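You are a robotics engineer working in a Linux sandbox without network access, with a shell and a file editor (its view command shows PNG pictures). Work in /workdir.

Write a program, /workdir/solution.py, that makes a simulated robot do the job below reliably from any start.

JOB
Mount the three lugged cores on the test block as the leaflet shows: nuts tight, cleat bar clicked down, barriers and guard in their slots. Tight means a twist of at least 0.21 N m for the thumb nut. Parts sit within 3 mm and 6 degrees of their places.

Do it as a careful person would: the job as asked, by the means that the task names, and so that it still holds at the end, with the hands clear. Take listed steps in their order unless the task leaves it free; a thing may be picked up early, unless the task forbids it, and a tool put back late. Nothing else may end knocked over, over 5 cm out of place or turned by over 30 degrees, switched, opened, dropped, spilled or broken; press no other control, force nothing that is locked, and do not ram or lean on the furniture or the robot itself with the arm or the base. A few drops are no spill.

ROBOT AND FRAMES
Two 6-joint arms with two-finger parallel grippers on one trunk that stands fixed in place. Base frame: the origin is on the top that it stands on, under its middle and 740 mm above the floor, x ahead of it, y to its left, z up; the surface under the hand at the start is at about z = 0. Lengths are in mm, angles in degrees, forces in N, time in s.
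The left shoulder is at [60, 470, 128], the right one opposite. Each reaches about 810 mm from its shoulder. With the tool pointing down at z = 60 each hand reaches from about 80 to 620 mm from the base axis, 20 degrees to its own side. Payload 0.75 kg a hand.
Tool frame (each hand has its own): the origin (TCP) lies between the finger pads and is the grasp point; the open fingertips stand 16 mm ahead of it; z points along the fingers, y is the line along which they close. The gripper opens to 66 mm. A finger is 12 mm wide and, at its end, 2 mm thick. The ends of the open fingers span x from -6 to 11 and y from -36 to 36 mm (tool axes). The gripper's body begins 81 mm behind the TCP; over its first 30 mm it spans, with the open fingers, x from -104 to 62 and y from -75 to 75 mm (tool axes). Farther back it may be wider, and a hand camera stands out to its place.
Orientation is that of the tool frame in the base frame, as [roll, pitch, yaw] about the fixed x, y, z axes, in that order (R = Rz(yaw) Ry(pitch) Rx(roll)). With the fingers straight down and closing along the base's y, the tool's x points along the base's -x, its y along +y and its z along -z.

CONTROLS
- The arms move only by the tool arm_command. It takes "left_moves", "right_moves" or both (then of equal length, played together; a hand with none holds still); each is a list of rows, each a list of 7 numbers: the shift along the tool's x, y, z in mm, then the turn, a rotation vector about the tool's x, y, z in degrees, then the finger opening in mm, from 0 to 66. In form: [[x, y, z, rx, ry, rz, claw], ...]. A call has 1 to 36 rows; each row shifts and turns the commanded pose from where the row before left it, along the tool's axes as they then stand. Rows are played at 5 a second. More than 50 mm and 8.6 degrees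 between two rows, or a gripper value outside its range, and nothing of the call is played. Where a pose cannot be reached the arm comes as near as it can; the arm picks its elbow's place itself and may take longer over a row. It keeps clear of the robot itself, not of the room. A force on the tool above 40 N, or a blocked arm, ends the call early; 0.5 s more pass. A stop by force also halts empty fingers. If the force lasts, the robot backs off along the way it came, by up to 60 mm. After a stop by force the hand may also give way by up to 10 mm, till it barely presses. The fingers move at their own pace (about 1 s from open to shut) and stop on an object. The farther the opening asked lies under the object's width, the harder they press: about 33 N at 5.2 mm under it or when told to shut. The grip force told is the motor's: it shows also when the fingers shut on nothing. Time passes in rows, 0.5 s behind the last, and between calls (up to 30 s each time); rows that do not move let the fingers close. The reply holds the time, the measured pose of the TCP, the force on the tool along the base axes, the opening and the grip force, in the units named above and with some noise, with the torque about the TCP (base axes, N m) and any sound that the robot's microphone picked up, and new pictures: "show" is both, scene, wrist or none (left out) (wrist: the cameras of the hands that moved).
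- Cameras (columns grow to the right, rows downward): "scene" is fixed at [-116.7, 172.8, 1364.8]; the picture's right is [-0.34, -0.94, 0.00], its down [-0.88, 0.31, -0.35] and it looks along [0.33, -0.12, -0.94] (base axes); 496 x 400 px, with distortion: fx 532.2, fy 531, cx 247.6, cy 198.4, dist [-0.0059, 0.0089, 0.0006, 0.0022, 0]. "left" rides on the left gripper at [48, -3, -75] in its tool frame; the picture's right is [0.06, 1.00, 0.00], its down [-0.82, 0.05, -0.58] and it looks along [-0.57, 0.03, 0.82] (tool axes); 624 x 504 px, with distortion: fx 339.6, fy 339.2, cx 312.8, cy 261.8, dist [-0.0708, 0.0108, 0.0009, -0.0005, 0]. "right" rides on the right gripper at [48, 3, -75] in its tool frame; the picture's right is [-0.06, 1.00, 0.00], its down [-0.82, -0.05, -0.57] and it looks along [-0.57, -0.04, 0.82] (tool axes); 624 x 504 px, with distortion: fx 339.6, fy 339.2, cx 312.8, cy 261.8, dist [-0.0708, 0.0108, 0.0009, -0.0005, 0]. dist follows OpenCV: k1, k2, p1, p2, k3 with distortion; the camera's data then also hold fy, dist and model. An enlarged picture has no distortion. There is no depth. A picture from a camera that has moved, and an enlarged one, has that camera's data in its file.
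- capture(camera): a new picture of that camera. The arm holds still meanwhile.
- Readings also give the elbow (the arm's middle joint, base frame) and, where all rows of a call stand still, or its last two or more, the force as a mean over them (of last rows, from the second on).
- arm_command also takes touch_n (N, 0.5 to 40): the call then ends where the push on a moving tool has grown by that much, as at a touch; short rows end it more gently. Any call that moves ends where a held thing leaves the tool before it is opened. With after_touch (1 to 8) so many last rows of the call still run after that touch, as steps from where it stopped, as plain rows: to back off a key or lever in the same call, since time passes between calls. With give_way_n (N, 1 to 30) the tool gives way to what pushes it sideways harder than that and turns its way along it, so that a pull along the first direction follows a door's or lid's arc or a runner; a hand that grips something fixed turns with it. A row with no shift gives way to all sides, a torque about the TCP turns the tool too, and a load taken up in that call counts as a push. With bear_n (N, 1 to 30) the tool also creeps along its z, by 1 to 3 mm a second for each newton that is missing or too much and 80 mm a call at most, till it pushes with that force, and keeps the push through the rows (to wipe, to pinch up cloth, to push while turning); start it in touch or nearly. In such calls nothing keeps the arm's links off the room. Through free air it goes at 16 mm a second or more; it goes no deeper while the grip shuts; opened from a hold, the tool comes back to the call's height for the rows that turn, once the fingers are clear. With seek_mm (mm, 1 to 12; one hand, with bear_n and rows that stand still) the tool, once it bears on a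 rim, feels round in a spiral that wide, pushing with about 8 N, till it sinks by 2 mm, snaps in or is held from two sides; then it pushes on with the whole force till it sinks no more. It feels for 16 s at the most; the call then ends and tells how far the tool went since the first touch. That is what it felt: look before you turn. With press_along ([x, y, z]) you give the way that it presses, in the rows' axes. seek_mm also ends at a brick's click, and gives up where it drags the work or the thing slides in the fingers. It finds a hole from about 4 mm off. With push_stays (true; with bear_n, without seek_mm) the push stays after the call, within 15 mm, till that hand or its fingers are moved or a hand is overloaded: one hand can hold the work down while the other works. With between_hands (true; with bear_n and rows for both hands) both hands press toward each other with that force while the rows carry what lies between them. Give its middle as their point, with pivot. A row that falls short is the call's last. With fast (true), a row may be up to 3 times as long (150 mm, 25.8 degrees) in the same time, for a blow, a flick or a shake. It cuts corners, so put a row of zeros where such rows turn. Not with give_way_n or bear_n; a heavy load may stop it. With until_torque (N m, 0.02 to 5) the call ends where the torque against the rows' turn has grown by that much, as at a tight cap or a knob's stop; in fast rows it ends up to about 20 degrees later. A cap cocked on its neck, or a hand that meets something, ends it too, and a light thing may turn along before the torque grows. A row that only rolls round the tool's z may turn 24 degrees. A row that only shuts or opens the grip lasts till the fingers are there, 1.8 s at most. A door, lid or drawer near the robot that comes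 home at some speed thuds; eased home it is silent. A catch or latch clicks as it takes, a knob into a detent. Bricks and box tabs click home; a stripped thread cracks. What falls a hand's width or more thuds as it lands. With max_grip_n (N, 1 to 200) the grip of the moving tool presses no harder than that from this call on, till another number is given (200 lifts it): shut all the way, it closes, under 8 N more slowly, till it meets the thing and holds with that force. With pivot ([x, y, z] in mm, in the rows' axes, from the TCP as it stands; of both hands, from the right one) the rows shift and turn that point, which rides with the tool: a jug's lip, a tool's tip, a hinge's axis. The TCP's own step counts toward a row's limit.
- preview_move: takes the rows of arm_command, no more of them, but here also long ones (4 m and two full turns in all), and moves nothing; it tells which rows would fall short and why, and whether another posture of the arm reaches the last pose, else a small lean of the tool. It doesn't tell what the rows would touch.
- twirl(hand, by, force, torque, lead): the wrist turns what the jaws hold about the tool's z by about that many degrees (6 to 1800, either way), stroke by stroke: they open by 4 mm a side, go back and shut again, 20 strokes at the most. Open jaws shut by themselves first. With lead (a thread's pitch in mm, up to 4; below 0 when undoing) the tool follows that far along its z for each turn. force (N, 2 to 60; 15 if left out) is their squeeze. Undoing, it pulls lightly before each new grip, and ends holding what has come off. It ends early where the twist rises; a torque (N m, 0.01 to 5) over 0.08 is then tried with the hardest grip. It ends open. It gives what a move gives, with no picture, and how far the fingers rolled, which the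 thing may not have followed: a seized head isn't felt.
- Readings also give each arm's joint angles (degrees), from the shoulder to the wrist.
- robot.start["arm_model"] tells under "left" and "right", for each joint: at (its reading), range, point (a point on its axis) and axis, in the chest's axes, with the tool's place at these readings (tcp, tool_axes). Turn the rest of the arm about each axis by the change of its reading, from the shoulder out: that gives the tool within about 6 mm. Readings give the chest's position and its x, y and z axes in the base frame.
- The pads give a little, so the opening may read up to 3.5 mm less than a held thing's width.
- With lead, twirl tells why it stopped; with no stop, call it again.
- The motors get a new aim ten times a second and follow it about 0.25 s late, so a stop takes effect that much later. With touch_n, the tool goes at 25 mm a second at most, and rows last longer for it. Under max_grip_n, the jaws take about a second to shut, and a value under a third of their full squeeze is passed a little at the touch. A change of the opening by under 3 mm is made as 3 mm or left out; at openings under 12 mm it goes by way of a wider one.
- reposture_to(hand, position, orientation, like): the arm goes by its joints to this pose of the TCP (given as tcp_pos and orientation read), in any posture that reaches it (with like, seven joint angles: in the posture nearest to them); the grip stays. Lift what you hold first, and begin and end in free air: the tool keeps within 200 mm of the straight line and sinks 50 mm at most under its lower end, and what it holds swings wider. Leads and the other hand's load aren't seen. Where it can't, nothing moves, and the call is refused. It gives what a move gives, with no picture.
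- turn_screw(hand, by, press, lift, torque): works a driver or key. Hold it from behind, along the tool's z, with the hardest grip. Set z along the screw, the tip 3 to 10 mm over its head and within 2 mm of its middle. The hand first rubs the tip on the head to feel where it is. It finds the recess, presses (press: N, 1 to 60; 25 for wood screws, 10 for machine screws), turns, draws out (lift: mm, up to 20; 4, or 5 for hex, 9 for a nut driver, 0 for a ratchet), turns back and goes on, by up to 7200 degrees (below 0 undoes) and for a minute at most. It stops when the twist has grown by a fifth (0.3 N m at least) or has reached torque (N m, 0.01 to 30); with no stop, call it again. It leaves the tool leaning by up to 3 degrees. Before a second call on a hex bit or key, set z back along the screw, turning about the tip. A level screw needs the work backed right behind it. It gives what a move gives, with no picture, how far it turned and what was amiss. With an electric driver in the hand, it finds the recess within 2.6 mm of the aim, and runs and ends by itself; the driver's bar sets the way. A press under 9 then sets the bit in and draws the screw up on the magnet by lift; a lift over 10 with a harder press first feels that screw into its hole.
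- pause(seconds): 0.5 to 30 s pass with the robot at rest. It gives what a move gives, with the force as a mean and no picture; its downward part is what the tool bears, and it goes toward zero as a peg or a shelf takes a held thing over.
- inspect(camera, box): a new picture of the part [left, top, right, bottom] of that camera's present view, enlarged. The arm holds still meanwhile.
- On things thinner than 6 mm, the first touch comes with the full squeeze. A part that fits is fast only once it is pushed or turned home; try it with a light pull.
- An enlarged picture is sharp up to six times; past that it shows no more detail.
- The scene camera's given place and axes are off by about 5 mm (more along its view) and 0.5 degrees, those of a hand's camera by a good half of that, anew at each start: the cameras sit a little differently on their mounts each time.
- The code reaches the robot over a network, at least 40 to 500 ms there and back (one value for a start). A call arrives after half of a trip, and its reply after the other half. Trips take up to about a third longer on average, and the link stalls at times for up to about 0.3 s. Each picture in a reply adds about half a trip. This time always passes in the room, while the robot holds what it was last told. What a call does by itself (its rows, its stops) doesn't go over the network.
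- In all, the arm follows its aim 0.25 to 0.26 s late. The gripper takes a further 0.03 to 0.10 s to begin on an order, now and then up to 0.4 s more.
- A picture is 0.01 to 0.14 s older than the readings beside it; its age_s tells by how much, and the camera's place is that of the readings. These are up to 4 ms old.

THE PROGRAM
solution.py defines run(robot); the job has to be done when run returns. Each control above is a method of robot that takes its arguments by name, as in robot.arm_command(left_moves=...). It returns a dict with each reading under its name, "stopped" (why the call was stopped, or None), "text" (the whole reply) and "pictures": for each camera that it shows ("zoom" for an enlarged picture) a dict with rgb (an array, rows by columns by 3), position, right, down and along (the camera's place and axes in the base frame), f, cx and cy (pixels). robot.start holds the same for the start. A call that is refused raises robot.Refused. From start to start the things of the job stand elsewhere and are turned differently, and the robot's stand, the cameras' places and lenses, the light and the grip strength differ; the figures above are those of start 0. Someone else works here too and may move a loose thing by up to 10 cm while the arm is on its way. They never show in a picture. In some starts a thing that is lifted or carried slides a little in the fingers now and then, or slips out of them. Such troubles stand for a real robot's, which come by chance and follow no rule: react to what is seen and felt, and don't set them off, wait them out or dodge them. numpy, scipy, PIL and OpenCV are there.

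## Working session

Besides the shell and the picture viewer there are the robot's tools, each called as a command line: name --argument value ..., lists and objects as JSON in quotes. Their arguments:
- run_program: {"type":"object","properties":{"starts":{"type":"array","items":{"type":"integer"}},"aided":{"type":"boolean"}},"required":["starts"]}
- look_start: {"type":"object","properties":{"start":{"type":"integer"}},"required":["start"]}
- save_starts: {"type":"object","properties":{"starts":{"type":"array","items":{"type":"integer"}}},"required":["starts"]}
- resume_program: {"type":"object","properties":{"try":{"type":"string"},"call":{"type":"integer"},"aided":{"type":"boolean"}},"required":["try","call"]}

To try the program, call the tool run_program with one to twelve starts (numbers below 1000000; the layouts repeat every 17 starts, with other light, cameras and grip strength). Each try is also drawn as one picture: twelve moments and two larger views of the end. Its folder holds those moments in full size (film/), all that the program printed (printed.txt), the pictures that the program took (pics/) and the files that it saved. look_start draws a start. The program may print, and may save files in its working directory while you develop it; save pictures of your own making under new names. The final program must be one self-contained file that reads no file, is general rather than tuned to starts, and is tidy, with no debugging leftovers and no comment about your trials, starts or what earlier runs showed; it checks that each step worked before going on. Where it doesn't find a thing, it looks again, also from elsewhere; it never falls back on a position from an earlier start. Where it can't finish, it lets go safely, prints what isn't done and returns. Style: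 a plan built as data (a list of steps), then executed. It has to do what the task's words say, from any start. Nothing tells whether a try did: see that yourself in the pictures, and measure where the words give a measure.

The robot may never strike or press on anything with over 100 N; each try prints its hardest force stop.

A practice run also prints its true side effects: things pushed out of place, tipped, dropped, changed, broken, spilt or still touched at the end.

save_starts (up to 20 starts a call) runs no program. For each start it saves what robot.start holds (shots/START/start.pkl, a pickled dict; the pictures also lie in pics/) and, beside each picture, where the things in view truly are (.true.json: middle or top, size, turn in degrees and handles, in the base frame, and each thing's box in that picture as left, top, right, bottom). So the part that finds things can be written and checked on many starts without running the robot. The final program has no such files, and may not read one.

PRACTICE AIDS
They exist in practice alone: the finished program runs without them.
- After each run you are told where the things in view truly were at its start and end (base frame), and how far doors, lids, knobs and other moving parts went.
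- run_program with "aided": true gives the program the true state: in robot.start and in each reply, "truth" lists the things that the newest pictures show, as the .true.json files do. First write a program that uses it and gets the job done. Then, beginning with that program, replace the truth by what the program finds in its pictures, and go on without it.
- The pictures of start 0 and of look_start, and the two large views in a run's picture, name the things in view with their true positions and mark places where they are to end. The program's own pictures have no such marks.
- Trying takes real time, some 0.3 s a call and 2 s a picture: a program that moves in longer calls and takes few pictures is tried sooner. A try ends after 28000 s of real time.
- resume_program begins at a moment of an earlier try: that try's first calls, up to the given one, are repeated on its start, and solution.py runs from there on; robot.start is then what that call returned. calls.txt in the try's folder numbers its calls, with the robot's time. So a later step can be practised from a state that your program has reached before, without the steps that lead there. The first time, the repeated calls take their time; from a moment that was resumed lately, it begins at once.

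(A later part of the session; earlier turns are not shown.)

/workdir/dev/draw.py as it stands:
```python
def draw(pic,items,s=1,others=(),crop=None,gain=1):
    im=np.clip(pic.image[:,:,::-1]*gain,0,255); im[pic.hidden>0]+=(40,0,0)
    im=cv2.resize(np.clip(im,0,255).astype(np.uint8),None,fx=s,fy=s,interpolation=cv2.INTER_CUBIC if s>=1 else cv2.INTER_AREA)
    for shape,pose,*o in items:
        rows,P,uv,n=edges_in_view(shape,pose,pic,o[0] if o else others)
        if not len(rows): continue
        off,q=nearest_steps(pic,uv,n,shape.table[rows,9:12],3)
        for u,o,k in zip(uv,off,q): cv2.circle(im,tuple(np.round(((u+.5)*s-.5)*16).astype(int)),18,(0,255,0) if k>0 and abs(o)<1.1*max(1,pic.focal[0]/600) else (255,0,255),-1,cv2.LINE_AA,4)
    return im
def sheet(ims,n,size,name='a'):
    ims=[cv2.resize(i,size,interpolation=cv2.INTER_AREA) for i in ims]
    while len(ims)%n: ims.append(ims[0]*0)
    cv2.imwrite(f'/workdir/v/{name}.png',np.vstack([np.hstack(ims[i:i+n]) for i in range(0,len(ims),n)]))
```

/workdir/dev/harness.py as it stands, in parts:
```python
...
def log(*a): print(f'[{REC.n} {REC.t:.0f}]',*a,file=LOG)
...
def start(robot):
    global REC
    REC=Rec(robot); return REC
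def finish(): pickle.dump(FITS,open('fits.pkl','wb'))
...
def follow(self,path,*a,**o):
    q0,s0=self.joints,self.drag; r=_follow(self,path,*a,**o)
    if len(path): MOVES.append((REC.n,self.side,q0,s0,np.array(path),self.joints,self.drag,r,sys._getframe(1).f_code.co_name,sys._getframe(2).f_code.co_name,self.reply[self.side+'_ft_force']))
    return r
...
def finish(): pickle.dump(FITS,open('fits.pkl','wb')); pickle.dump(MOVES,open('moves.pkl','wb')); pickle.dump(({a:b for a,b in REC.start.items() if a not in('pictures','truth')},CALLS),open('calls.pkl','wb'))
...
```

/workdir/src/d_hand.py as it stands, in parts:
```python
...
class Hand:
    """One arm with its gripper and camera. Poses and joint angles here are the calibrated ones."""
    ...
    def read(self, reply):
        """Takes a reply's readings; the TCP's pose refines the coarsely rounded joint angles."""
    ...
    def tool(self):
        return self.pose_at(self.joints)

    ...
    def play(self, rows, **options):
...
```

```bash
cd /workdir; cat src/c_shapes.py src/g_calibration.py src/j_tighten.py
```

```text
# --------------------------------------------------------------------------------------- things

STEP_TO = {"red": (2, -1, -1), "yellow": (1, 0.8, -1.8), "blue": (-1, -0.4, 1.4),
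           "brass": (1, 0.2, -1.3), "green": (-1, 1, 0), "wood": (0.4, -1, -0.6)}
PHASES = {"red": -75.0, "yellow": 0.0, "blue": 75.0}
STUD_Y, STUD_TOP, SEAT_Z = 45.0, 46.0, 32.0
SADDLE_Y, SADDLE_TOP, PIN_X, PIN_TOP = -60.0, 50.0, 37.5, 61.5
INNER_SLOT, OUTER_SLOT, SLOT_FLOOR, SLOT_TOP = 37.5, 112.5, 12.0, 26.0
LUG_HOLE, LUG_THICKNESS, HOLDER_SLOT = 63.0, 4.0, 30.0


def block_shape():
    """The test block: x along the row of studs, y toward the studs, z up from the table."""
    shape = Shape(1)
    shape.rectangle((0, 0, 9.7), (130, 94.95), (24, 18), DARK)
    shape.fill((-130, -95, 0), (130, 95, 9))
    for (paint, x), step in zip(PHASES.items(), ((120, 15, 17), (130, 120, 0), (-20, 20, 92))):
        shape.rectangle((x, -22, 12.55), (14.15, 14.15), (7, 7), step)
        shape.ring((x, STUD_Y, 31.7), 11.8, 24, (1, 0.5, -1.5))
        shape.ring((x, STUD_Y, 45.5), 2.85, 10, BRIGHT)
        shape.fill((x - 3.5, STUD_Y - 3.5, 0), (x + 3.5, STUD_Y + 3.5, 44))
        shape.fill((x - 11, STUD_Y - 11, 0), (x + 11, STUD_Y + 11, 29))
        shape.paint(paint, 0.12, (x - 7, x + 7), (-28, -16), 12)
        shape.paint("yellow", 0.05, (x - 6, x + 6), (STUD_Y,), SEAT_Z)
    for side in (-1, 1):
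        for x in (side * INNER_SLOT, side * OUTER_SLOT):
            shape.rectangle((x, STUD_Y, SLOT_TOP), (6.3, 39.2), (2, 14), BRIGHT)
            shape.rectangle((x, STUD_Y, SLOT_TOP), (4.1, 37.15), (2, 14), DARK)
            shape.fill((x - 6, STUD_Y - 39, 0), (x + 6, STUD_Y + 39, SLOT_TOP - 1))
        shape.ring((side * PIN_X, SADDLE_Y, 61.2), 2.5, 12, BRIGHT)
        shape.fill((side * PIN_X - 3, SADDLE_Y - 3, 0), (side * PIN_X + 3, SADDLE_Y + 3, 60))
        for x, half, count in ((side * 37.5, 25.4, 12), (side * 94.9, 7.8, 4)):
            shape.rectangle((x, SADDLE_Y, 50.35), (half, 9.1), (count, 4), BRIGHT)
            shape.fill((x - half, SADDLE_Y - 9, 0), (x + half, SADDLE_Y + 9, SADDLE_TOP - 1))
    shape.paint("dark", 0.3, (-120, -50, 50, 120), (-88, -25, -3), 12)
    shape.paint("dark", 0.19, (-95, -56, -19, 19, 56, 95), (88,), 12)
    shape.paint("dark", -0.25, (-141, 141), (-70, 0, 70), 12)
    shape.paint("dark", -0.25, (-100, 0, 100), (-106, 106), 12)
    return shape


def core_shape(paint):
    """A core: y toward the lug, z up from its underside."""
    shape, step = Shape(2.5), STEP_TO[paint]
    shape.tube((0, -75, 9), (0, 10.5, 9), 8.85, 24, step)
    shape.ring((0, -75, 9), 8.3, 24, step, -Y, outline=True)
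    shape.ring((0, 10.5, 9), 8.3, 24, step, Y, outline=True)
    shape.ring((0, 10.5, 9), 8.3, 24, step, Y, rim=True)
    shape.rectangle((0, 60.2, 3.5), (10.6, 14.3), (6, 8), EITHER)
    shape.ring((0, LUG_HOLE, 3.5), 5.0, 16, DARK)
    shape.fill((-6, -74, 3), (6, 40, 15))
    shape.fill((-10, 46, 0), (10, 74, 2.5))
    shape.paint(paint, 0.85, (-3, 3), np.linspace(-69, 5, 5), 12)
    shape.paint(paint, -0.6, (-15, 15), (-65, -32, 0), 12)
    shape.paint(paint, -0.6, (0,), (-83, -90, 19, 28), 12)
    shape.paint("white", 0.15, (-7, 7), (51, 70), 4)
    return shape


def nut_shape():
    shape, step = Shape(3), STEP_TO["brass"]
    shape.ring((0, 0, 17), 14.4, 40, step, outline=True)
    shape.ring((0, 0, 6.4), 14.4, 40, step, -Z, outline=True)
    shape.tube((0, 0, 6.4), (0, 0, 17), 14.7, 5, step)
    shape.ring((0, 0, 17.7), 4.7, 16, DARK)
    shape.ring((0, 0, 18), 13.5, 24, BRIGHT)
    shape.fill((-10, -10, 0), (10, 10, 16))
    for angle in np.radians(np.arange(0, 360, 45)):
        shape.paint("yellow", 1 / 8, (10 * np.cos(angle),), (10 * np.sin(angle),), 16)
        shape.paint("yellow", -2 / 8, (23 * np.cos(angle),), (23 * np.sin(angle),), 12)
    return shape


def bar_shape():
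    """The cleat bar: x along it."""
    shape = Shape(1)
    shape.slab((-104.7, -11, 0.5), (104.7, 11, 11), (40, 4, 0), DARK)
    shape.rectangle((0, 0, 24), (20, 6), (10, 3), BRIGHT)
    shape.fill((-21, -7, 5), (21, 7, 22))
    for side in (-1, 1):
        shape.ring((side * PIN_X, 0, 11), 5.5, 16, DARK)
        shape.line((-104, side * 11, 11), (104, side * 11, 11), 40, side * Y, BRIGHT, (Z, side * Y))
    shape.paint("black", 1, np.linspace(-98, 98, 8), (-5, 5), 8)
    shape.paint("black", -0.8, np.linspace(-90, 90, 5), (-20, 20), 8)
    shape.paint("black", -0.5, (-114, 114), (0,), 8)
    return shape


def barrier_shape():
    """A barrier: x across it, z up from its foot, which a slot may hide."""
    shape = Shape(0.5)
    shape.slab((-1.9, -34.8, 0), (1.9, 34.8, 59.8), (1, 16, 14), STEP_TO["green"], 0.4)
    shape.table = shape.table[shape.table[:, 2] > 1]
    shape.rectangle((0, 0, 60), (1.35, 34.4), (0, 8), BRIGHT)
    for z in (58, 45, 30):
        shape.paint("green", 1 / 3, (0,), np.linspace(-30, 30, 5), z)
    return shape


def guard_shape():
    """The guard: x from leg to leg, z up from its feet."""
    shape = Shape(2)
    shape.slab((-25, -8, 70), (25, 8, 94), (16, 10, 8), DARK, 3)
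    for side in (-1, 1):
        shape.rectangle((0, side * 31, 70.2), (112, 3), (20, 0), STEP_TO["yellow"])
        shape.fill((side * OUTER_SLOT - 2, -35, 0), (side * OUTER_SLOT + 2, 35, 66))
    shape.fill((-114, -35, 66), (114, 35, 68))
    shape.paint("yellow", 0.7, np.linspace(-106, 106, 6), (-31, 31), 70)
    shape.paint("yellow", -0.5, np.linspace(-90, 90, 3), (-43, -19, 19, 43), 70)
    shape.paint("yellow", -0.2, (-120, 120), (-31, 31), 70)
    shape.paint("black", 0.3, (-18, 0, 18), (-3, 3), 85)
    shape.paint("black", -0.2, (-42, 42), (0,), 85)
    return shape


def holder_shape():
    """The barriers' holder: its slots lie across x."""
    shape = Shape(1)
    shape.slab((-60, -45, 0), (60, 45, 12), (24, 18, 0), STEP_TO["wood"], 0.5)
    for x in (-HOLDER_SLOT, HOLDER_SLOT):
        shape.rectangle((x, 0, SLOT_TOP), (4.1, 37.15), (2, 10), DARK)
        shape.fill((x - 6, -39, 0), (x + 6, 39, SLOT_TOP - 1))
    shape.paint("wood or green", 0.9, (-52, -8, 8, 52), (-37, -12, 12, 37), 12)
    shape.paint("green", 0.2, (-HOLDER_SLOT, HOLDER_SLOT), (-28, -10, 10, 28), 66)
    shape.paint("wood", -0.6, (-69, 69), (-30, 0, 30), 12)
    shape.paint("wood", -0.6, (-45, 0, 45), (-54, 54), 12)
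    return shape


def leaflet_shape():
    """The leaflet on its stand: x along it, its face looking toward -y."""
    shape = Shape()
    for share in (0.02, 0.2, 0.47, 0.8, 0.97):
        y, z = -96 + 150 * share, round(265 * share)
        shape.paint("white", 0.2, np.linspace(-204, 204, 9), (y,), z)
        shape.paint("white", -0.15, (-222, 222), (y,), z)
    shape.paint("white", -0.4, np.linspace(-180, 180, 5), (-108,), 0)
    shape.paint("white", -0.2, np.linspace(-180, 180, 5), (62,), 278)
    for z in range(0, 265, 38):
        shape.fill((-210, -96 + 150 * z / 265, z), (210, 96, z + 38))
    return shape


FINGER_TIP = 16.0


def finger_corners(opening, side):
    """Along a finger's outline in its camera: the outer edge, the tip and the inner edge."""
    corners = np.array([(14.4, 16.15, -14), (8.8, 1.65, 16), (8.8, 0, 16), (-1.1, 0, 16), (-20.85, 5.4, -39)])
    return (corners + (0, opening / 2, 0)) * (1, side, 1)


def fingers_shape(opening):
    shape = Shape()
    for side in (-1, 1):
        outer, back, front, rear, inner = finger_corners(opening, side)
        shape.line(outer, back, 16, X, DARK, (-Z, -Z))
        shape.line(back, front, 2, X, DARK, (-Z, -Z))
        shape.line(front, rear, 8, -side * Y, DARK, (-Z, -Z))
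        shape.line(rear, inner, 24, -side * Y, DARK, (X, X))
    return shape


# ---------------------------------------------------------------------------------- calibration

class Calibration:
    """The block's pose, joint offsets and camera mounts that explain all sightings so far."""

    def __init__(self, hands, block):
        self.hands, self.mounts = hands, [hand.eye for hand in hands]
        self.guess = np.r_[block[:2, 3], yaw_of(block), np.zeros(24)]
        self.spread = np.r_[25, 25, 3, np.tile([1.5, 2, 2, 3, 3, 3, 2.5, 2.5, 2.5, 0.3, 0.3, 0.3], 2)]
        self.values, self.sightings, self.block = self.guess, [], block

    def add(self, hand, picture, fit, of_block=True):
        """Takes in a fit of the block, or of the hand's own fingers."""
        scatter = np.linalg.inv(fit.information + sureness(50, 20)) + np.linalg.inv(sureness(0.25, 0.08))
        self.sightings.append((self.hands.index(hand), hand.readings if of_block else None,
                               inverse(picture.pose) @ fit.pose, np.linalg.cholesky(np.linalg.inv(scatter)).T))

    def unpack(self, values):
        arms = values[3:].reshape(2, 2, 6)
        eyes = [mount @ to_pose(twist) for mount, twist in zip(self.mounts, arms[:, 1])]
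        return level(*values[:2], 0, values[2]), arms[:, 0], eyes

    def misfits(self, values):
        block, offsets, eyes = self.unpack(values)
        errors = [(values - self.guess) / self.spread]
        for i, readings, seen, weights in self.sightings:
            thing = np.eye(4) if readings is None else inverse(self.hands[i].pose_at(readings + offsets[i])) @ block
            errors.append(weights @ between(eyes[i] @ seen, thing))
        return np.concatenate(errors)

    def solve(self):
        self.values = least_squares(self.misfits, self.values, loss="soft_l1", f_scale=2.5,
                                    x_scale=self.spread, max_nfev=25).x
        self.block, offsets, eyes = self.unpack(self.values)
        for hand, offset, eye in zip(self.hands, offsets, eyes):
            hand.offsets, hand.eye = offset, eye


# ----------------------------------------------------------------------------------- tightening

THREAD_LEAD, THREAD_LENGTH = 1.25, 7.0
TIGHT, LEAST_TIGHT = 0.33, 0.25


class Tightening:
    """Runs a nut down its stud in strokes about the stud's axis, the fingers staying clear of the lug."""

    def __init__(self, bench, nut, seat):
        self.bench, self.nut, self.seat = bench, nut, seat
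        self.height = float(np.clip((inverse(seat) @ nut.pose)[2, 3], 0, THREAD_LENGTH))
        self.frictions = []
        obstacles = bench.obstacles(nut, *(part for part in bench.parts if part.mounted))
        options = itertools.product(bench.hands, NUT.grasps, (0, 180), (42, 30, 20))
        cost, self.hand, self.grasp, self.middle, self.sweep = min(
            ((self.rate(*option, obstacles), *option) for option in options), key=lambda rated: rated[0])
        if cost == np.inf:
            raise Trouble("neither hand can turn the nut")

    def rate(self, hand, grasp, middle, sweep, obstacles):
        reaches = [rate_reach(hand, grasp, self.seat @ turn(2, middle + angle), obstacles, LIFT)
                   for angle in (-sweep, 0, sweep)]
        cost = max(reach.cost for reach in reaches)
        if cost == np.inf or np.ptp([hand.joints_for(reach.tool)[5] for reach in reaches]) > 180:
            return np.inf
        return cost + 2 * grasp.cost + 20 / sweep

    def tool_at(self, angle, above=0.0):
        return self.seat @ level(0, 0, self.height + above, self.middle + angle) @ self.grasp.pose

    def swing(self, start, end, opening, **options):
        """Sets the fingers, then swings the hand about the stud."""
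        hand, count = self.hand, int(abs(end - start) / 8) + 2
        path = [arm_joints(hand.shoulder, self.tool_at(angle)) for angle in np.linspace(start, end, count)[1:]]
        regrip, hand.opening = hand.opening != opening, opening
        return hand.follow(path, regrip, **options)

    def swing_back(self, start):
        if not self.swing(start, self.sweep, self.grasp.width + 9):
            raise Trouble("the hand was stopped beside the nut")
        self.frictions.append(-self.hand.twist)

    def run(self):
        hand = self.hand
        self.approach()
        try:
            for _ in range(int(1.5 * 180 * THREAD_LENGTH / THREAD_LEAD / self.sweep)):
                free = self.swing(self.sweep, -self.sweep, 0, until_torque=0.14)
                if abs(hand.width - self.grasp.width + 2) > 4:
                    raise Trouble("the nut isn't between the fingers")
                angle = wrap(yaw_of(inverse(self.tool_at(0) @ inverse(self.grasp.pose))
                                    @ hand.tool @ inverse(self.grasp.pose)))
                self.height = max(self.height - THREAD_LEAD * (self.sweep - angle) / 360, 0)
                self.swing_back(angle)
                if not free and self.draw_tight():
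                    return
            raise Trouble("the nut doesn't get tight")
        finally:
            hand.grip(self.grasp.width + 12)
            hand.back_off()
            self.nut.pose = self.seat @ shift(z=self.height)

    def approach(self):
        hand, on_block = self.hand, inverse(self.bench.block) @ self.seat
        hand.opening = OPEN
        self.bench.travel(hand, self.tool_at(self.sweep, LIFT))
        hand.glide(self.tool_at(self.sweep, 26))
        self.seat = self.bench.block_in(hand.look()) @ on_block
        hand.opening = self.grasp.width + 12
        hand.glide(self.tool_at(self.sweep, NUT.clear), 5)
        hand.settle(self.tool_at(self.sweep, NUT.clear), inverse(self.grasp.pose)[:3, 3], degrees=3)
        if not hand.lower_to(self.tool_at(self.sweep)[2, 3]):
            raise Trouble("the fingers met something on the way to the nut")

    def draw_tight(self):
        """Turns on in small steps and feels the twist, less the joint's own friction."""
        twists = [0.0]
        for angle in np.arange(self.sweep, -self.sweep, -2.5):
            self.swing(angle, angle - 2.5, 0)
            twists.append(self.hand.twist - np.median(self.frictions))
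            if np.mean(twists[-2:]) > TIGHT:
                return True
        if sorted(twists)[-3] > LEAST_TIGHT:
            return True
        self.swing_back(angle - 2.5)
        return False
```

```bash
cd /workdir; cat src/b_vision.py; cat solution.py; ls runs | tail -20
```

```text
# ------------------------------------------------------------------------------------- pictures

def ramp(values, zero, one):
    return np.clip((values - zero) / (one - zero), 0, 1)


class Picture:
    """A picture with its lens and the camera's pose in the base frame."""

    def __init__(self, data, table=None):
        self.table = table
        self.image = np.asarray(data["rgb"], np.float32)
        self.height, self.width = self.image.shape[:2]
        self.focal = np.array([data["f"], data.get("fy", data["f"])], float)
        self.centre = np.array([data["cx"], data["cy"]], float)
        self.distortion = np.asarray(data.get("dist", np.zeros(5)), float)
        left, _, right = np.linalg.svd(np.array([data["right"], data["down"], data["along"]]).T)
        self.pose = shift(*data["position"])
        self.pose[:3, :3] = left @ right
        self.hidden = np.zeros((self.height, self.width), np.uint8)

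    def project(self, points):
        """Pixels of points given in the camera's frame."""
        depth = np.maximum(points[..., 2], 1.0)
        x, y = np.clip(points[..., 0] / depth, -1.6, 1.6), np.clip(points[..., 1] / depth, -1.6, 1.6)
        k1, k2, p1, p2, k3 = self.distortion
        r2 = x * x + y * y
        scale = 1 + r2 * (k1 + r2 * (k2 + r2 * k3))
        bent = np.stack([x * scale + 2 * p1 * x * y + p2 * (r2 + 2 * x * x),
                         y * scale + p1 * (r2 + 2 * y * y) + 2 * p2 * x * y], -1)
        return bent * self.focal + self.centre

    def pixels(self, points):
        """Pixels of points given in the base frame."""
        return self.project(apply(inverse(self.pose), points))

    def shows(self, pixels, margin=3):
        u, v = np.round(pixels[..., 0]).astype(int), np.round(pixels[..., 1]).astype(int)
        inside = (u >= margin) & (u < self.width - margin) & (v >= margin) & (v < self.height - margin)
        return inside & (self.hidden[v.clip(0, self.height - 1), u.clip(0, self.width - 1)] == 0)

    def colours(self, pixels):
        grid = pixels.astype(np.float32)
        return cv2.remap(self.image, grid[..., 0], grid[..., 1], cv2.INTER_LINEAR,
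                         borderMode=cv2.BORDER_REPLICATE)

    def hide(self, bodies):
        """Marks convex bodies, given by their corners in the base frame, as hiding the view."""
        for corners in apply(inverse(self.pose), bodies):
            if corners[:, 2].min() > 10:
                hull = cv2.convexHull(np.round(self.project(corners)).astype(np.int32))
                cv2.fillConvexPoly(self.hidden, hull, 1)

    def table_colour(self):
        """The commonest of the bright colours where the table is in view."""
        pixels = self.pixels(grid(np.arange(60, 480, 6), np.arange(-450, 450, 6), [0]))
        colours = self.colours(pixels[self.shows(pixels)][None])[0]
        return np.median(colours[colours[:, 1] > 0.65 * np.percentile(colours[:, 1], 90)], axis=0)

    @cached_property
    def paints(self):
        """For each paint, how much each pixel looks like it, judged against the table's colour."""
        r, g, b = np.log(cv2.GaussianBlur(self.image, (0, 0), 0.6) / self.table + 0.04).transpose(2, 0, 1)
        red, blue, light = r - g, b - g, (r + g + b) / 3
        green = ramp(red, -0.08, -0.22) * ramp(blue, 0.25, 0.1)
        wood = ramp(red, 0.03, 0.09) * ramp(red, 0.36, 0.26) * ramp(blue, -0.45, -0.3) * ramp(light, -0.05, -0.15)
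        return {"red": ramp(red, 0.3, 0.6) * ramp(r, -0.7, -0.45),
                "yellow": ramp(0.4 * light - blue, 0.07, 0.2) * ramp(red, 0.55, 0.4) * ramp(red, -0.25, -0.1),
                "blue": ramp(blue, 0.25, 0.45) * ramp(red, -0.08, -0.22),
                "green": green, "wood": wood, "wood or green": np.minimum(wood + green, 1),
                "dark": ramp(light, -0.22, -0.42),
                "black": ramp(light, -0.3, -0.55) * ramp(abs(red + 0.05), 0.3, 0.17) * ramp(blue, -0.2, -0.05),
                "white": ramp(blue, 0.025, 0.075) * ramp(light, -0.45, -0.25) * ramp(abs(red), 0.3, 0.2)}


# ---------------------------------------------------------------------------------- edge models

BRIGHT, DARK, EITHER = np.ones(3), -np.ones(3), NONE


class Shape:
    """Points along the visible edges of a rigid thing, and boxes that fill it, in its own frame.

    Each point has a tangent, an outward direction, the colour step expected from outside to
    inside, and the normals of the two faces that meet there. An outline point counts where just
    one of these faces is seen, any other point where both are. A point with a radius stands for
    the outline of a tube round it.
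    """

    def __init__(self, skin=0.0):
        self.skin = skin
        self.table = np.zeros((0, 20))
        self.boxes = np.zeros((0, 2, 3))
        self.spots = []

    def add(self, points, tangent, out, step, faces, outline=False, radius=0.0):
        columns = [np.broadcast_to(v, points.shape) for v in (points, tangent, out, unit(step), *faces)]
        extra = np.broadcast_to([float(outline), radius], (len(points), 2))
        self.table = np.vstack([self.table, np.hstack(columns + [extra])])

    def line(self, a, b, count, out, step, faces=(Z, Z), outline=False, radius=0.0):
        a, b = np.array(a, float), np.array(b, float)
        points = a + (b - a) * np.linspace(0, 1, count + 2)[1:-1, None]
        self.add(points, unit(b - a), out, step, faces, outline, radius)

    def rectangle(self, centre, half, counts, step, outline=False):
        for along, across in ((0, 1), (1, 0)):
            for sign in (-1, 1):
                out, reach = sign * np.eye(3)[across], half[along] * np.eye(3)[along]
                middle = np.array(centre) + half[across] * out
                self.line(middle - reach, middle + reach, counts[along], out, step,
                          (Z, out if outline else Z), outline)

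    def ring(self, centre, radius, count, step, axis=Z, outline=False, rim=False):
        """A circle on a face; as an outline or a rim it is the edge of a cylinder's end."""
        first = unit(np.cross(axis, (0.3, 0.5, 0.8)))
        angles = np.linspace(0, 2 * np.pi, count, endpoint=False)[:, None]
        radial = np.cos(angles) * first + np.sin(angles) * np.cross(axis, first)
        out = radial + axis if outline else radial
        self.add(np.array(centre) + radius * radial, np.cross(axis, radial), out, step,
                 (axis, radial if outline or rim else axis), outline)

    def tube(self, a, b, radius, count, step):
        self.line(a, b, count, NONE, step, (NONE, NONE), radius=radius)
        self.line(b, a, count, NONE, step, (NONE, NONE), radius=radius)

    def slab(self, low, high, counts, step, chamfer=0.0):
        """The outline of a box with chamfered edges, with so many points along x, y and z."""
        middle, half, axes = np.add(low, high) / 2, np.subtract(high, low) / 2, np.eye(3)
        for along, first, second in itertools.permutations(range(3)):
            for a, b in itertools.product((-1, 1), repeat=2):
                face, other = a * axes[first], b * axes[second]
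                centre = middle + half[first] * face + (half[second] - chamfer) * other
                reach = (half[along] - chamfer) * axes[along]
                self.line(centre - reach, centre + reach, counts[along], face + other, step,
                          (face, unit(face + other)), True)
        self.fill(np.add(low, chamfer), np.subtract(high, chamfer))

    def fill(self, low, high):
        self.boxes = np.concatenate([self.boxes, [[low, high]]])

    @property
    def bulk(self):
        """Boxes that take in the whole thing."""
        return self.boxes + [[-self.skin], [self.skin]]

    def paint(self, paint, weight, xs, ys, z):
        """Spots that show a paint, or with a weight below zero, that don't."""
        points = grid(xs, ys, [z])
        self.spots += [(paint, weight / len(points), point) for point in points]

    def edges(self, eye):
        """Edge points, their outward directions and which of them face an eye."""
        points, tangent, out, _, first, second = np.split(self.table[:, :18], 6, axis=1)
        outline, radius = self.table[:, 18] > 0, self.table[:, 19:]
        ray = points - eye
        across = ray - tangent * np.sum(ray * tangent, 1, keepdims=True)
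        sine = np.minimum(radius / np.linalg.norm(across, axis=1, keepdims=True), 0.9)
        side = unit(np.cross(tangent, ray)) * np.sqrt(1 - sine ** 2) - unit(across) * sine
        a, b = -np.sum(unit(ray) * first, 1), -np.sum(unit(ray) * second, 1)
        facing = np.where(outline, a * b < 0, np.minimum(a, b) > 0.12) | (radius[:, 0] > 0)
        return points + radius * side, np.where(radius > 0, side, out), facing

    def covers(self, eye, points, grow):
        """Which points lie behind this thing, as seen from an eye."""
        ray = eye - points
        length = np.linalg.norm(ray, axis=1)
        ray = unit(ray) + 1e-9
        a = (self.boxes[:, None, 0] - grow - points) / ray
        b = (self.boxes[:, None, 1] + grow - points) / ray
        enter, leave = np.minimum(a, b).max(2), np.maximum(a, b).min(2)
        return ((leave > np.maximum(enter, 1.5)) & (enter < length)).any(0)


@dataclass
class Fit:
    """A pose fitted to pictures: how many edge points were in view, and how many were met."""
    pose: np.ndarray
    seen: int = 0
    met: int = 0
    information: np.ndarray = None

    @property
    def share(self):
        return self.met / max(self.seen, 1)

    def pixels_from(self, pose):
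        """About how many pixels the edges lie from where another pose has them."""
        twist = between(pose, self.pose)
        return 0.8 * np.sqrt(twist @ self.information @ twist / max(self.met, 1))


def seen_from(information, frame):
    """The information about a thing's pose, from what is known along the axes of a frame on it."""
    axes, to_frame = frame[:3, :3].T, np.zeros((6, 6))
    to_frame[:3, :3] = to_frame[3:, 3:] = axes
    to_frame[:3, 3:] = axes @ np.cross(np.eye(3), frame[:3, 3]).T * np.pi / 180
    return to_frame.T @ information @ to_frame


def edges_in_view(shape, pose, picture, others=()):
    """Rows, points, pixels and pixel normals of the shape's edge points that a picture shows."""
    to_camera = inverse(picture.pose) @ pose
    eye = inverse(to_camera)[:3, 3]
    points, out, facing = shape.edges(eye)
    rows = np.flatnonzero(facing)
    seen = apply(to_camera, points[rows])
    rows = rows[(seen[:, 2] > 15) & picture.shows(picture.project(seen))]
    rows = rows[~shape.covers(eye, points[rows], -0.3)]
    for other, place in others:
        there = inverse(place)
        rows = rows[~other.covers(apply(there, picture.pose[:3, 3]), apply(there @ pose, points[rows]), 1.0)]
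    points = points[rows]
    pixels, ahead, outside = (picture.project(apply(to_camera, points + 0.1 * d))
                              for d in (NONE, shape.table[rows, 3:6], out[rows]))
    normals = unit(ahead - pixels)[:, ::-1] * (1, -1)
    normals *= np.where(np.sum(normals * (outside - pixels), 1) < 0, -1, 1)[:, None]
    return rows, points, pixels, normals


def nearest_steps(picture, pixels, normals, steps, reach):
    """Offset along each normal to the likeliest colour step of the expected kind, and its strength."""
    offsets = np.arange(-reach - 1.5, reach + 1.6, 0.5)
    line = pixels[:, None] + offsets[:, None] * normals[:, None]
    aside = (normals[:, ::-1] * (1, -1))[:, None]
    profile = sum(picture.colours(line + k * aside) for k in (-1, 0, 1)) / 3
    change, offsets = profile[:, :-4] - profile[:, 4:], offsets[2:-2]
    height = np.where(steps.any(1)[:, None], np.sum(change * steps[:, None], 2), np.linalg.norm(change, axis=2))
    strength = height / (np.linalg.norm(profile[:, :-4] + profile[:, 4:], axis=2) / 2 + 60)
    peak = np.zeros(height.shape, bool)
    peak[:, 1:-1] = (height[:, 1:-1] >= height[:, :-2]) & (height[:, 1:-1] > height[:, 2:])
    merit = np.sqrt(np.where(peak & (strength > 0.04), strength, 0)) * np.exp(-0.5 * (offsets / reach) ** 2)
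    i, j = np.arange(len(pixels)), merit.argmax(1).clip(1, len(offsets) - 2)
    before, top, after = height[i, j - 1], height[i, j], height[i, j + 1]
    fine = np.clip(0.5 * (before - after) / np.minimum(before - 2 * top + after, -1e-6), -1, 1)
    return offsets[j] + 0.5 * fine, np.where(merit[i, j] > 0, strength[i, j], 0)


def edge_jacobian(picture, to_camera, points, normals):
    """Pixels along the normals for each mm and degree that the thing moves along its own axes."""
    seen = apply(to_camera, points)
    pixels = picture.project(seen)
    slope = np.stack([np.sum((picture.project(seen + 0.01 * axis) - pixels) * normals, 1) / 0.01
                      for axis in to_camera[:3, :3].T], 1)
    return pixels, np.c_[slope, np.cross(points, slope) * np.pi / 180]


def fit_shape(shape, pictures, guess, prior, reaches=(8, 5, 3, 2), others=(), start=None):
    """Moves a shape from a guess, which is as sure as the prior, onto the edges in the pictures."""
    pose = guess if start is None else start
    for reach in reaches:
        matches = []
        for picture in pictures:
            rows, points, pixels, normals = edges_in_view(shape, pose, picture, others)
            if len(rows):
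                offsets, strength = nearest_steps(picture, pixels, normals, shape.table[rows, 9:12], reach)
                matches.append((picture, points, pixels + offsets[:, None] * normals, normals, strength))
        if not matches:
            return Fit(pose)
        strength = np.concatenate([match[4] for match in matches])
        for limit in np.geomspace(1.5 * reach, max(reach / 2.5, 1.1), 3):
            errors, slopes = [], []
            for picture, points, targets, normals, _ in matches:
                pixels, slope = edge_jacobian(picture, inverse(picture.pose) @ pose, points, normals)
                errors.append(np.sum((targets - pixels) * normals, 1))
                slopes.append(slope)
            errors, slopes = np.concatenate(errors), np.concatenate(slopes)
            weights = (np.minimum(strength / 0.12, 1) * np.maximum(1 - (errors / limit) ** 2, 0) ** 2
                       / max(0.8, limit / 2.5) ** 2)
            information = slopes.T @ (slopes * weights[:, None])
            pull = slopes.T @ (weights * errors) - prior @ between(guess, pose)
            pose = pose @ to_pose(np.linalg.solve(information + prior, pull))
    return Fit(pose, len(errors), int(np.sum((strength > 0) & (abs(errors) < 1.1))), information)



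# --------------------------------------------------------------------------------- colour search

def paint_scores(shape, picture, low, high, step, yaws, z):
    """Scores of a level shape at each yaw and place of a grid, and how much of it is in view."""
    border = int(max(np.hypot(*point[:2]) for _, _, point in shape.spots) / step) + 2
    counts = np.round(np.subtract(high, low) / step).astype(int) + 1
    xs, ys = (low[k] + step * np.arange(-border, counts[k] + border) for k in (0, 1))
    layers = {}
    for paint, height in {(paint, point[2]) for paint, _, point in shape.spots}:
        pixels = picture.pixels(grid(xs, ys, [z + height])).reshape(len(xs), len(ys), 2).astype(np.float32)
        shown = picture.shows(pixels).astype(np.float32)
        layers[paint, height] = np.stack([cv2.remap(picture.paints[paint].astype(np.float32), pixels, None,
                                                    cv2.INTER_LINEAR) * shown, shown])
    sums = np.zeros((len(yaws), 2, *counts), np.float32)
    for total, yaw in zip(sums, yaws):
        places = apply(turn(2, yaw), [point for _, _, point in shape.spots])[:, :2]
        for (paint, weight, point), (i, j) in zip(shape.spots, np.round(places / step).astype(int) + border):
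            layer = layers[paint, point[2]][:, i:i + counts[0], j:j + counts[1]]
            total += np.float32([weight, max(weight, 0)])[:, None, None] * layer
    return sums[:, 0], sums[:, 1]


def find_shape(shape, picture, low, high, step, yaws, z=0.0, count=1):
    """The likeliest level poses of a shape between two corners, each with its score, best first."""
    def rate(*area):
        score, shown = paint_scores(shape, picture, *area, z)
        return score / (0.3 + 0.7 * np.maximum(shown, 0.3))

    scores, found = rate(low, high, step, yaws), []
    for _ in range(count):
        k, i, j = np.unravel_index(scores.argmax(), scores.shape)
        corner, fine_yaws = np.add(low, (step * (i - 1), step * (j - 1))), yaws[k] + np.arange(-4, 5)
        fine = rate(corner, corner + 2 * step, step / 3, fine_yaws)
        fine = cv2.blur(fine.transpose(1, 2, 0), (3, 3)).transpose(2, 0, 1) - 1e-4 * abs(np.arange(-4, 5))[:, None, None]
        m, a, b = np.unravel_index(fine.argmax(), fine.shape)
        found.append((float(fine.max()), level(*corner + np.multiply((a, b), step / 3), z, fine_yaws[m])))
        near = int(26 / step)
        scores[:, max(i - near, 0):i + near + 1, max(j - near, 0):j + near + 1] = -1
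    return sorted(found, key=lambda item: -item[0])


exec(open('/workdir/dev/harness.py').read())
def run(robot):
    robot=start(robot); h=Hand(robot,'right')
    goal=np.array([55.,42,45,0,85,0])
    h.follow(list(np.linspace(h.joints,goal,25)[1:]))
    log('at',h.joints,h.tool[:3,3])
    def test(name,rowsets,js=(1,2,4,5)):
        D=[]
        for rows in rowsets:
            q=h.readings.copy(); h.play(rows); D.append(h.readings-q)
        log(name); D=np.array(D)
        for j in js: log('  q%d'%(j+1),' '.join('%5.2f'%x for x in D[:,j]))
    Z6=np.zeros(6)
    def wrist(j,d):
        q=h.readings; e=np.zeros(6); e[j]=d; return between(h.pose_at(q),h.pose_at(q+e))
    def fl(a,z=0): return [np.r_[0,0,-z,0,0,a],np.r_[0,0,z,0,0,-a],Z6]
    test('pitch stair .2 flush .7',[[np.r_[0,0,0,0,d,0]]+fl(.7) for d in [.2]*12+[-.2]*8])
    test('pitch stair .2 flush 1.2',[[np.r_[0,0,0,0,d,0]]+fl(1.2) for d in [-.2]*8+[.2]*12])
    test('q5 stair .2 flush 1.2',[[wrist(4,d)]+fl(1.2) for d in [.2]*10+[-.2]*10])
    test('x stair .2 flush 1.2',[[np.r_[d,0,0,0,0,0]]+fl(1.2) for d in [.2]*22])
    test('x stair .2 flush 1.2 z',[[np.r_[d,0,0,0,0,0]]+fl(1.2,.8) for d in [.2]*16])
    test('roll stair .15',[[np.r_[0,0,0,0,0,d],Z6] for d in [.15]*12+[-.15]*12],(5,))
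    finish()
015_start5
015_start6
016_start1
016_start2
017_start1
018_start4
018_start8
019_start1
019_start8
020_start1
021_start1
022_start1
022_start8
023_start1
023_start8
024_start8
025_start8
026_start8
027_start8
028_start8
```

```bash
cd /workdir; cat runs/028_start8/log.txt | cut -c1-200; cat runs/027_start8/log.txt | cut -c1-200 | head -50
```

```text
[1 6] at [55.02 42.18 45.29 -0.2  84.71  0.22] [388.73  -1.33 125.58]
[21 39] pitch stair .2 flush .7
[21 39]   q2  0.29  0.11  0.33  0.71  0.02  0.14  0.44  0.13  0.30  0.36  0.37  0.11 -0.00  0.01 -0.02 -0.01 -0.04 -0.04 -0.59 -0.11
[21 39]   q3 -0.02 -0.09 -0.29 -1.39 -0.03 -0.30 -0.84 -0.25 -0.63 -0.52 -0.93 -0.13  0.01  0.40  0.08  0.21  0.62  1.02  1.01  0.26
[21 39]   q5  0.37  0.22  0.58  0.50  0.61 -0.00  0.93 -0.03  0.76  0.55  0.78  0.18 -0.29 -0.69 -0.02 -0.39 -0.41 -0.86 -0.50 -0.34
[21 39]   q6  0.00  0.01 -0.01 -0.03 -0.07 -0.03 -0.00 -0.10 -0.15  0.16 -0.09 -0.01  0.01  0.01  0.00 -0.10  0.01  0.26 -0.10 -0.10
[41 73] pitch stair .2 flush 1.2
[41 73]   q2 -0.10 -0.20 -0.19 -0.48 -0.04 -0.44 -0.19  0.01 -0.05 -0.00 -0.01 -0.04  0.02  0.04  0.01  0.59  0.22  0.26  0.08  0.37
[41 73]   q3  0.11  0.51  0.33  0.95  0.09  0.64  0.44  0.06  0.02 -0.32 -0.12 -0.29 -0.69 -0.22 -0.38 -1.20 -0.33 -0.50 -0.18 -0.68
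[41 73]   q5 -0.16 -0.40 -0.59 -0.47 -0.38 -0.25 -0.46 -0.45  0.30  0.27  0.62  0.11  0.40  0.56  0.23  1.10  0.27  0.53  0.10  0.49
[41 73]   q6  0.14  0.10 -0.03  0.14 -0.13  0.11 -0.09  0.09 -0.10 -0.00 -0.00 -0.00 -0.10  0.10 -0.20  0.10  0.00  0.07 -0.00  0.05
[61 106] q5 stair .2 flush 1.2
[61 106]   q2 -0.02  0.02  0.04  0.11  0.02  0.02  0.04  0.01  0.03  0.13 -0.01 -0.00 -0.05  0.03 -0.00 -0.00 -0.05  0.04 -0.01  0.02
[61 106]   q3  0.02 -0.01 -0.03 -0.28 -0.01 -0.01 -0.03  0.10  0.12 -0.57  0.35  0.26  0.17 -0.10 -0.08  0.00  0.17 -0.11 -0.20  0.01
[61 106]   q5 -0.25  0.28  0.10  0.51  0.38  0.18  0.40  0.09  0.21  0.62 -0.97 -0.54 -0.01  0.10 -0.58  0.00 -0.51  0.39 -0.10 -0.51
[61 106]   q6 -0.11  0.09 -0.00 -0.10 -0.10  0.30 -0.10  0.00 -0.09 -0.10  0.41 -0.24  0.00 -0.10  0.20 -0.26  0.10 -0.00 -0.09  0.25
[83 142] x stair .2 flush 1.2
[83 142]   q2  0.00 -0.02 -0.04  0.01 -0.03 -0.00  0.00 -0.07 -0.00  0.02 -0.06 -0.04  0.01 -0.08 -0.04 -0.06 -0.03  0.01 -0.02 -0.04 -0.08 -0.15
[83 142]   q3 -0.01  0.42  0.08 -0.01  0.43  0.09 -0.08  0.07  0.27 -0.06  0.00  0.07  0.81  0.07  0.02  0.05 -0.03  0.10 -0.04  0.17  0.19  0.37
[83 142]   q5  0.10 -0.47  0.09 -0.01 -0.31  0.40  0.11 -0.37 -0.24  0.64 -0.33 -0.22 -0.30 -0.23  0.33 -0.30  0.40 -0.50  0.67 -0.22 -0.22 -0.34
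[83 142]   q6 -0.15 -0.13 -0.00  0.19 -0.16 -0.03  0.43 -0.10 -0.14  0.04 -0.14  0.20 -0.30  0.35 -0.14 -0.06  0.19 -0.03  0.04 -0.23 -0.10  0.34
[99 169] x stair .2 flush 1.2 z
[99 169]   q2 -0.13 -0.22 -0.05 -0.03 -0.07 -0.05 -0.02 -0.04 -0.02 -0.06 -0.05 -0.14 -0.02 -0.06 -0.05 -0.01
[99 169]   q3  0.13  0.38  0.01  0.02  0.09  0.07  0.02  0.07  0.03  0.20  0.07  0.42 -0.02  0.04  0.15  0.03
[99 169]   q5  0.16 -0.32 -0.43  0.05 -0.02 -0.01  0.08 -0.01 -0.04 -0.13 -0.01 -0.00  0.08 -0.46 -0.05  0.12
[99 169]   q6 -0.19  0.10 -0.04 -0.00  0.04 -0.00  0.06 -0.16 -0.00  0.06 -0.00 -0.10  0.03 -0.03  0.04  0.07
[123 199] roll stair .15
[123 199]   q6  0.00 -0.00 -0.00  0.00  0.30  0.00 -0.00  0.20 -0.00  0.23  0.26  0.00 -0.00 -0.00  0.00  0.00  0.00 -0.30  0.00 -0.00 -0.20 -0.31 -0.00 -0.21
[1 6] at [54.95 42.22 45.    0.01 84.99  0.12] [388.73  -1.36 126.81]
[21 31] q5 amp .4 .8 1.2 2 3
[21 31]   q2  0.03  0.03  0.01  0.05  0.13  0.18  0.02  0.01 -0.01  0.05 -0.03  0.01 -0.00  0.05 -0.03  0.01  0.00 -0.00  0.04  0.03
[21 31]   q3  0.19  0.08  0.22 -0.01 -0.02 -0.17 -0.03  0.03  0.10 -0.09  0.23 -0.32  0.04 -0.02  0.27 -0.01  0.01  0.01 -0.04 -0.27
[21 31]   q5  0.12 -0.33  0.01  0.16  0.43  0.13  0.27 -0.89  1.60 -1.10  0.43 -0.54  1.47 -1.37  0.90 -1.02  2.61 -2.79  2.89 -2.38
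[41 56] q5 stair .25
[41 56]   q2  0.01 -0.04  0.03  0.00  0.03 -0.05 -0.01  0.03 -0.00  0.02  0.00  0.01 -0.02 -0.02  0.01  0.04  0.03 -0.01  0.03 -0.02
[41 56]   q3  0.02  0.30 -0.03 -0.04 -0.07  0.30  0.00  0.04 -0.01 -0.42  0.02 -0.01  0.03  0.06  0.01 -0.02 -0.06  0.01 -0.03 -0.01
[41 56]   q5 -0.29 -0.39  0.56  0.68  0.03  0.31 -0.09  0.50 -0.00  0.90 -0.79  0.26 -0.84 -0.01 -0.23 -0.24  0.03 -0.59  0.11 -0.59
[61 81] pitch stair .2
[61 81]   q2  0.01  0.02  0.02  0.54  0.05 -0.00  0.58  0.03  0.61  0.03  0.06 -0.00 -0.00 -0.07  0.00 -0.04  0.00 -0.07 -0.10 -0.73
[61 81]   q3  0.00 -0.02 -0.07 -1.29 -0.10 -0.04 -0.99 -0.08 -1.21 -0.07 -0.11 -0.00  0.00  0.97  0.01  1.19  0.01  0.10  0.38  1.30
[61 81]   q5 -0.00  0.58  0.00  1.21  0.03  0.06  1.02  0.01  1.09  0.00  0.03 -0.20  0.00 -1.44  0.01 -1.01  0.01 -0.03 -0.51 -1.08
[81 106] x stair .6
[81 106]   q2 -0.09 -0.08 -0.39 -0.17 -0.14 -0.16 -0.15 -0.36 -0.05 -0.39 -0.02 -0.07  0.00  0.00 -0.02  0.00  0.01  0.04  0.23  0.26
[81 106]   q3  0.24  0.09  0.82  0.18  0.34  0.34  0.25  0.68  0.03  0.84  0.00  0.00 -0.08 -0.50 -0.18 -0.33 -0.32 -0.60 -0.39 -0.51
[81 106]   q5 -0.16 -0.02 -0.40  0.01 -0.20 -0.22 -0.19 -0.29  0.01 -0.46  0.01  0.28  0.03  0.40  0.03  0.18  0.09  0.41  0.11  0.19
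[89 118] q5 .4 by way of 2.4
[89 118]   q2  0.61  0.01 -0.01  0.01 -0.00 -0.01  0.01  0.00
[89 118]   q3 -1.27  0.20  0.30 -0.01 -0.00 -0.10  0.02 -0.03
[89 118]   q5  1.31 -0.68  0.28 -0.42  0.10 -0.39  1.11 -0.82
```

```bash
cd /workdir; cat > solution.py <<'E'
exec(open('/workdir/dev/harness.py').read())
def run(robot):
    robot=start(robot); h=Hand(robot,'right')
    goal=np.array([55.,30,62,0,85,0])
    h.follow(list(np.linspace(h.joints,goal,25)[1:]))
    log('at',h.joints,h.tool[:3,3])
    def test(name,rowsets,js=(1,2,3,4,5)):
        D=[];q=h.readings.copy()
        for rows in rowsets:
            h.play(rows); D.append(h.readings-q)
        log(name); D=np.array(D)
        for j in js: log('  q%d'%(j+1),' '.join('%5.2f'%x for x in D[:,j]))
    Z6=np.zeros(6)
    def e(i,a): r=np.zeros(6); r[i]=a; return r
    def wig(i,a): return [e(i,a),e(i,-a),Z6]
    test('zero',[[Z6,Z6]]*6)
    test('tiny',[[e(0,.001),Z6]]*10)
    test('roll wig 1.2',[wig(5,1.2)]*14)
    test('roll wig 5',[wig(5,5)]*14)
    test('z wig 2',[wig(2,-2)]*14)
    test('x stair .1',[[e(0,.1),Z6]]*30)
    test('x stair .2 roll 5',[[e(0,.2)]+wig(5,5)]*16)
    test('pitch stair .1',[[e(4,.1),Z6]]*24)
    test('pitch stair .1 z wig 2',[[e(4,.1)]+wig(2,-2)]*20)
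    test('rx stair .1',[[e(3,.1),Z6]]*24,(0,3,5))
    finish()
E
```

```text
(no output)
```

run_program --starts '[8]'

```text
start 8: the program ran to its end; ended at 245 s after 173 calls; force stops 0; side effects: none; picture: runs/029_start8/film.png
truly, at the start (base frame, mm): lugged core middle [370.0, 201.0, 9.0], turned -75.0 degrees; lugged core middle [332.0, 270.0, 9.0], turned -95.0 degrees; lugged core middle [207.0, 412.0, 9.0], turned 133.0 degrees; phase barrier middle [286.0, -214.0, 42.0], turned -110.0 degrees; phase barrier middle [266.0, -270.0, 42.0], turned -110.0 degrees; terminal guard middle [495.0, 391.0, 47.0], turned 74.0 degrees; thumb nut middle [204.0, -11.0, 9.0], turned 15.0 degrees; thumb nut middle [162.0, -244.0, 9.0], turned -93.0 degrees; thumb nut middle [172.0, -149.0, 9.0], turned 83.0 degrees; cleat bar middle [481.0, -97.0, 12.0], turned 71.0 degrees; slotted plywood holder middle [276.0, -242.0, 13.0], turned -110.0 degrees; leaflet middle [665.0, -6.0, 133.0], turned -89.0 degrees
truly, at the end (base frame, mm): lugged core middle [370.0, 201.0, 9.0], turned -75.0 degrees; lugged core middle [332.0, 270.0, 9.0], turned -95.0 degrees; lugged core middle [207.0, 412.0, 9.0], turned 133.0 degrees; phase barrier middle [286.0, -214.0, 42.0], turned -110.0 degrees; phase barrier middle [266.0, -270.0, 42.0], turned -110.0 degrees; terminal guard middle [495.0, 391.0, 47.0], turned 74.0 degrees; thumb nut middle [204.0, -11.0, 9.0], turned 15.0 degrees; thumb nut middle [162.0, -244.0, 9.0], turned -93.0 degrees; thumb nut middle [172.0, -149.0, 9.0], turned 83.0 degrees; cleat bar middle [481.0, -97.0, 12.0], turned 71.0 degrees; slotted plywood holder middle [276.0, -242.0, 13.0], turned -110.0 degrees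; leaflet middle [665.0, -6.0, 133.0], turned -89.0 degrees
```

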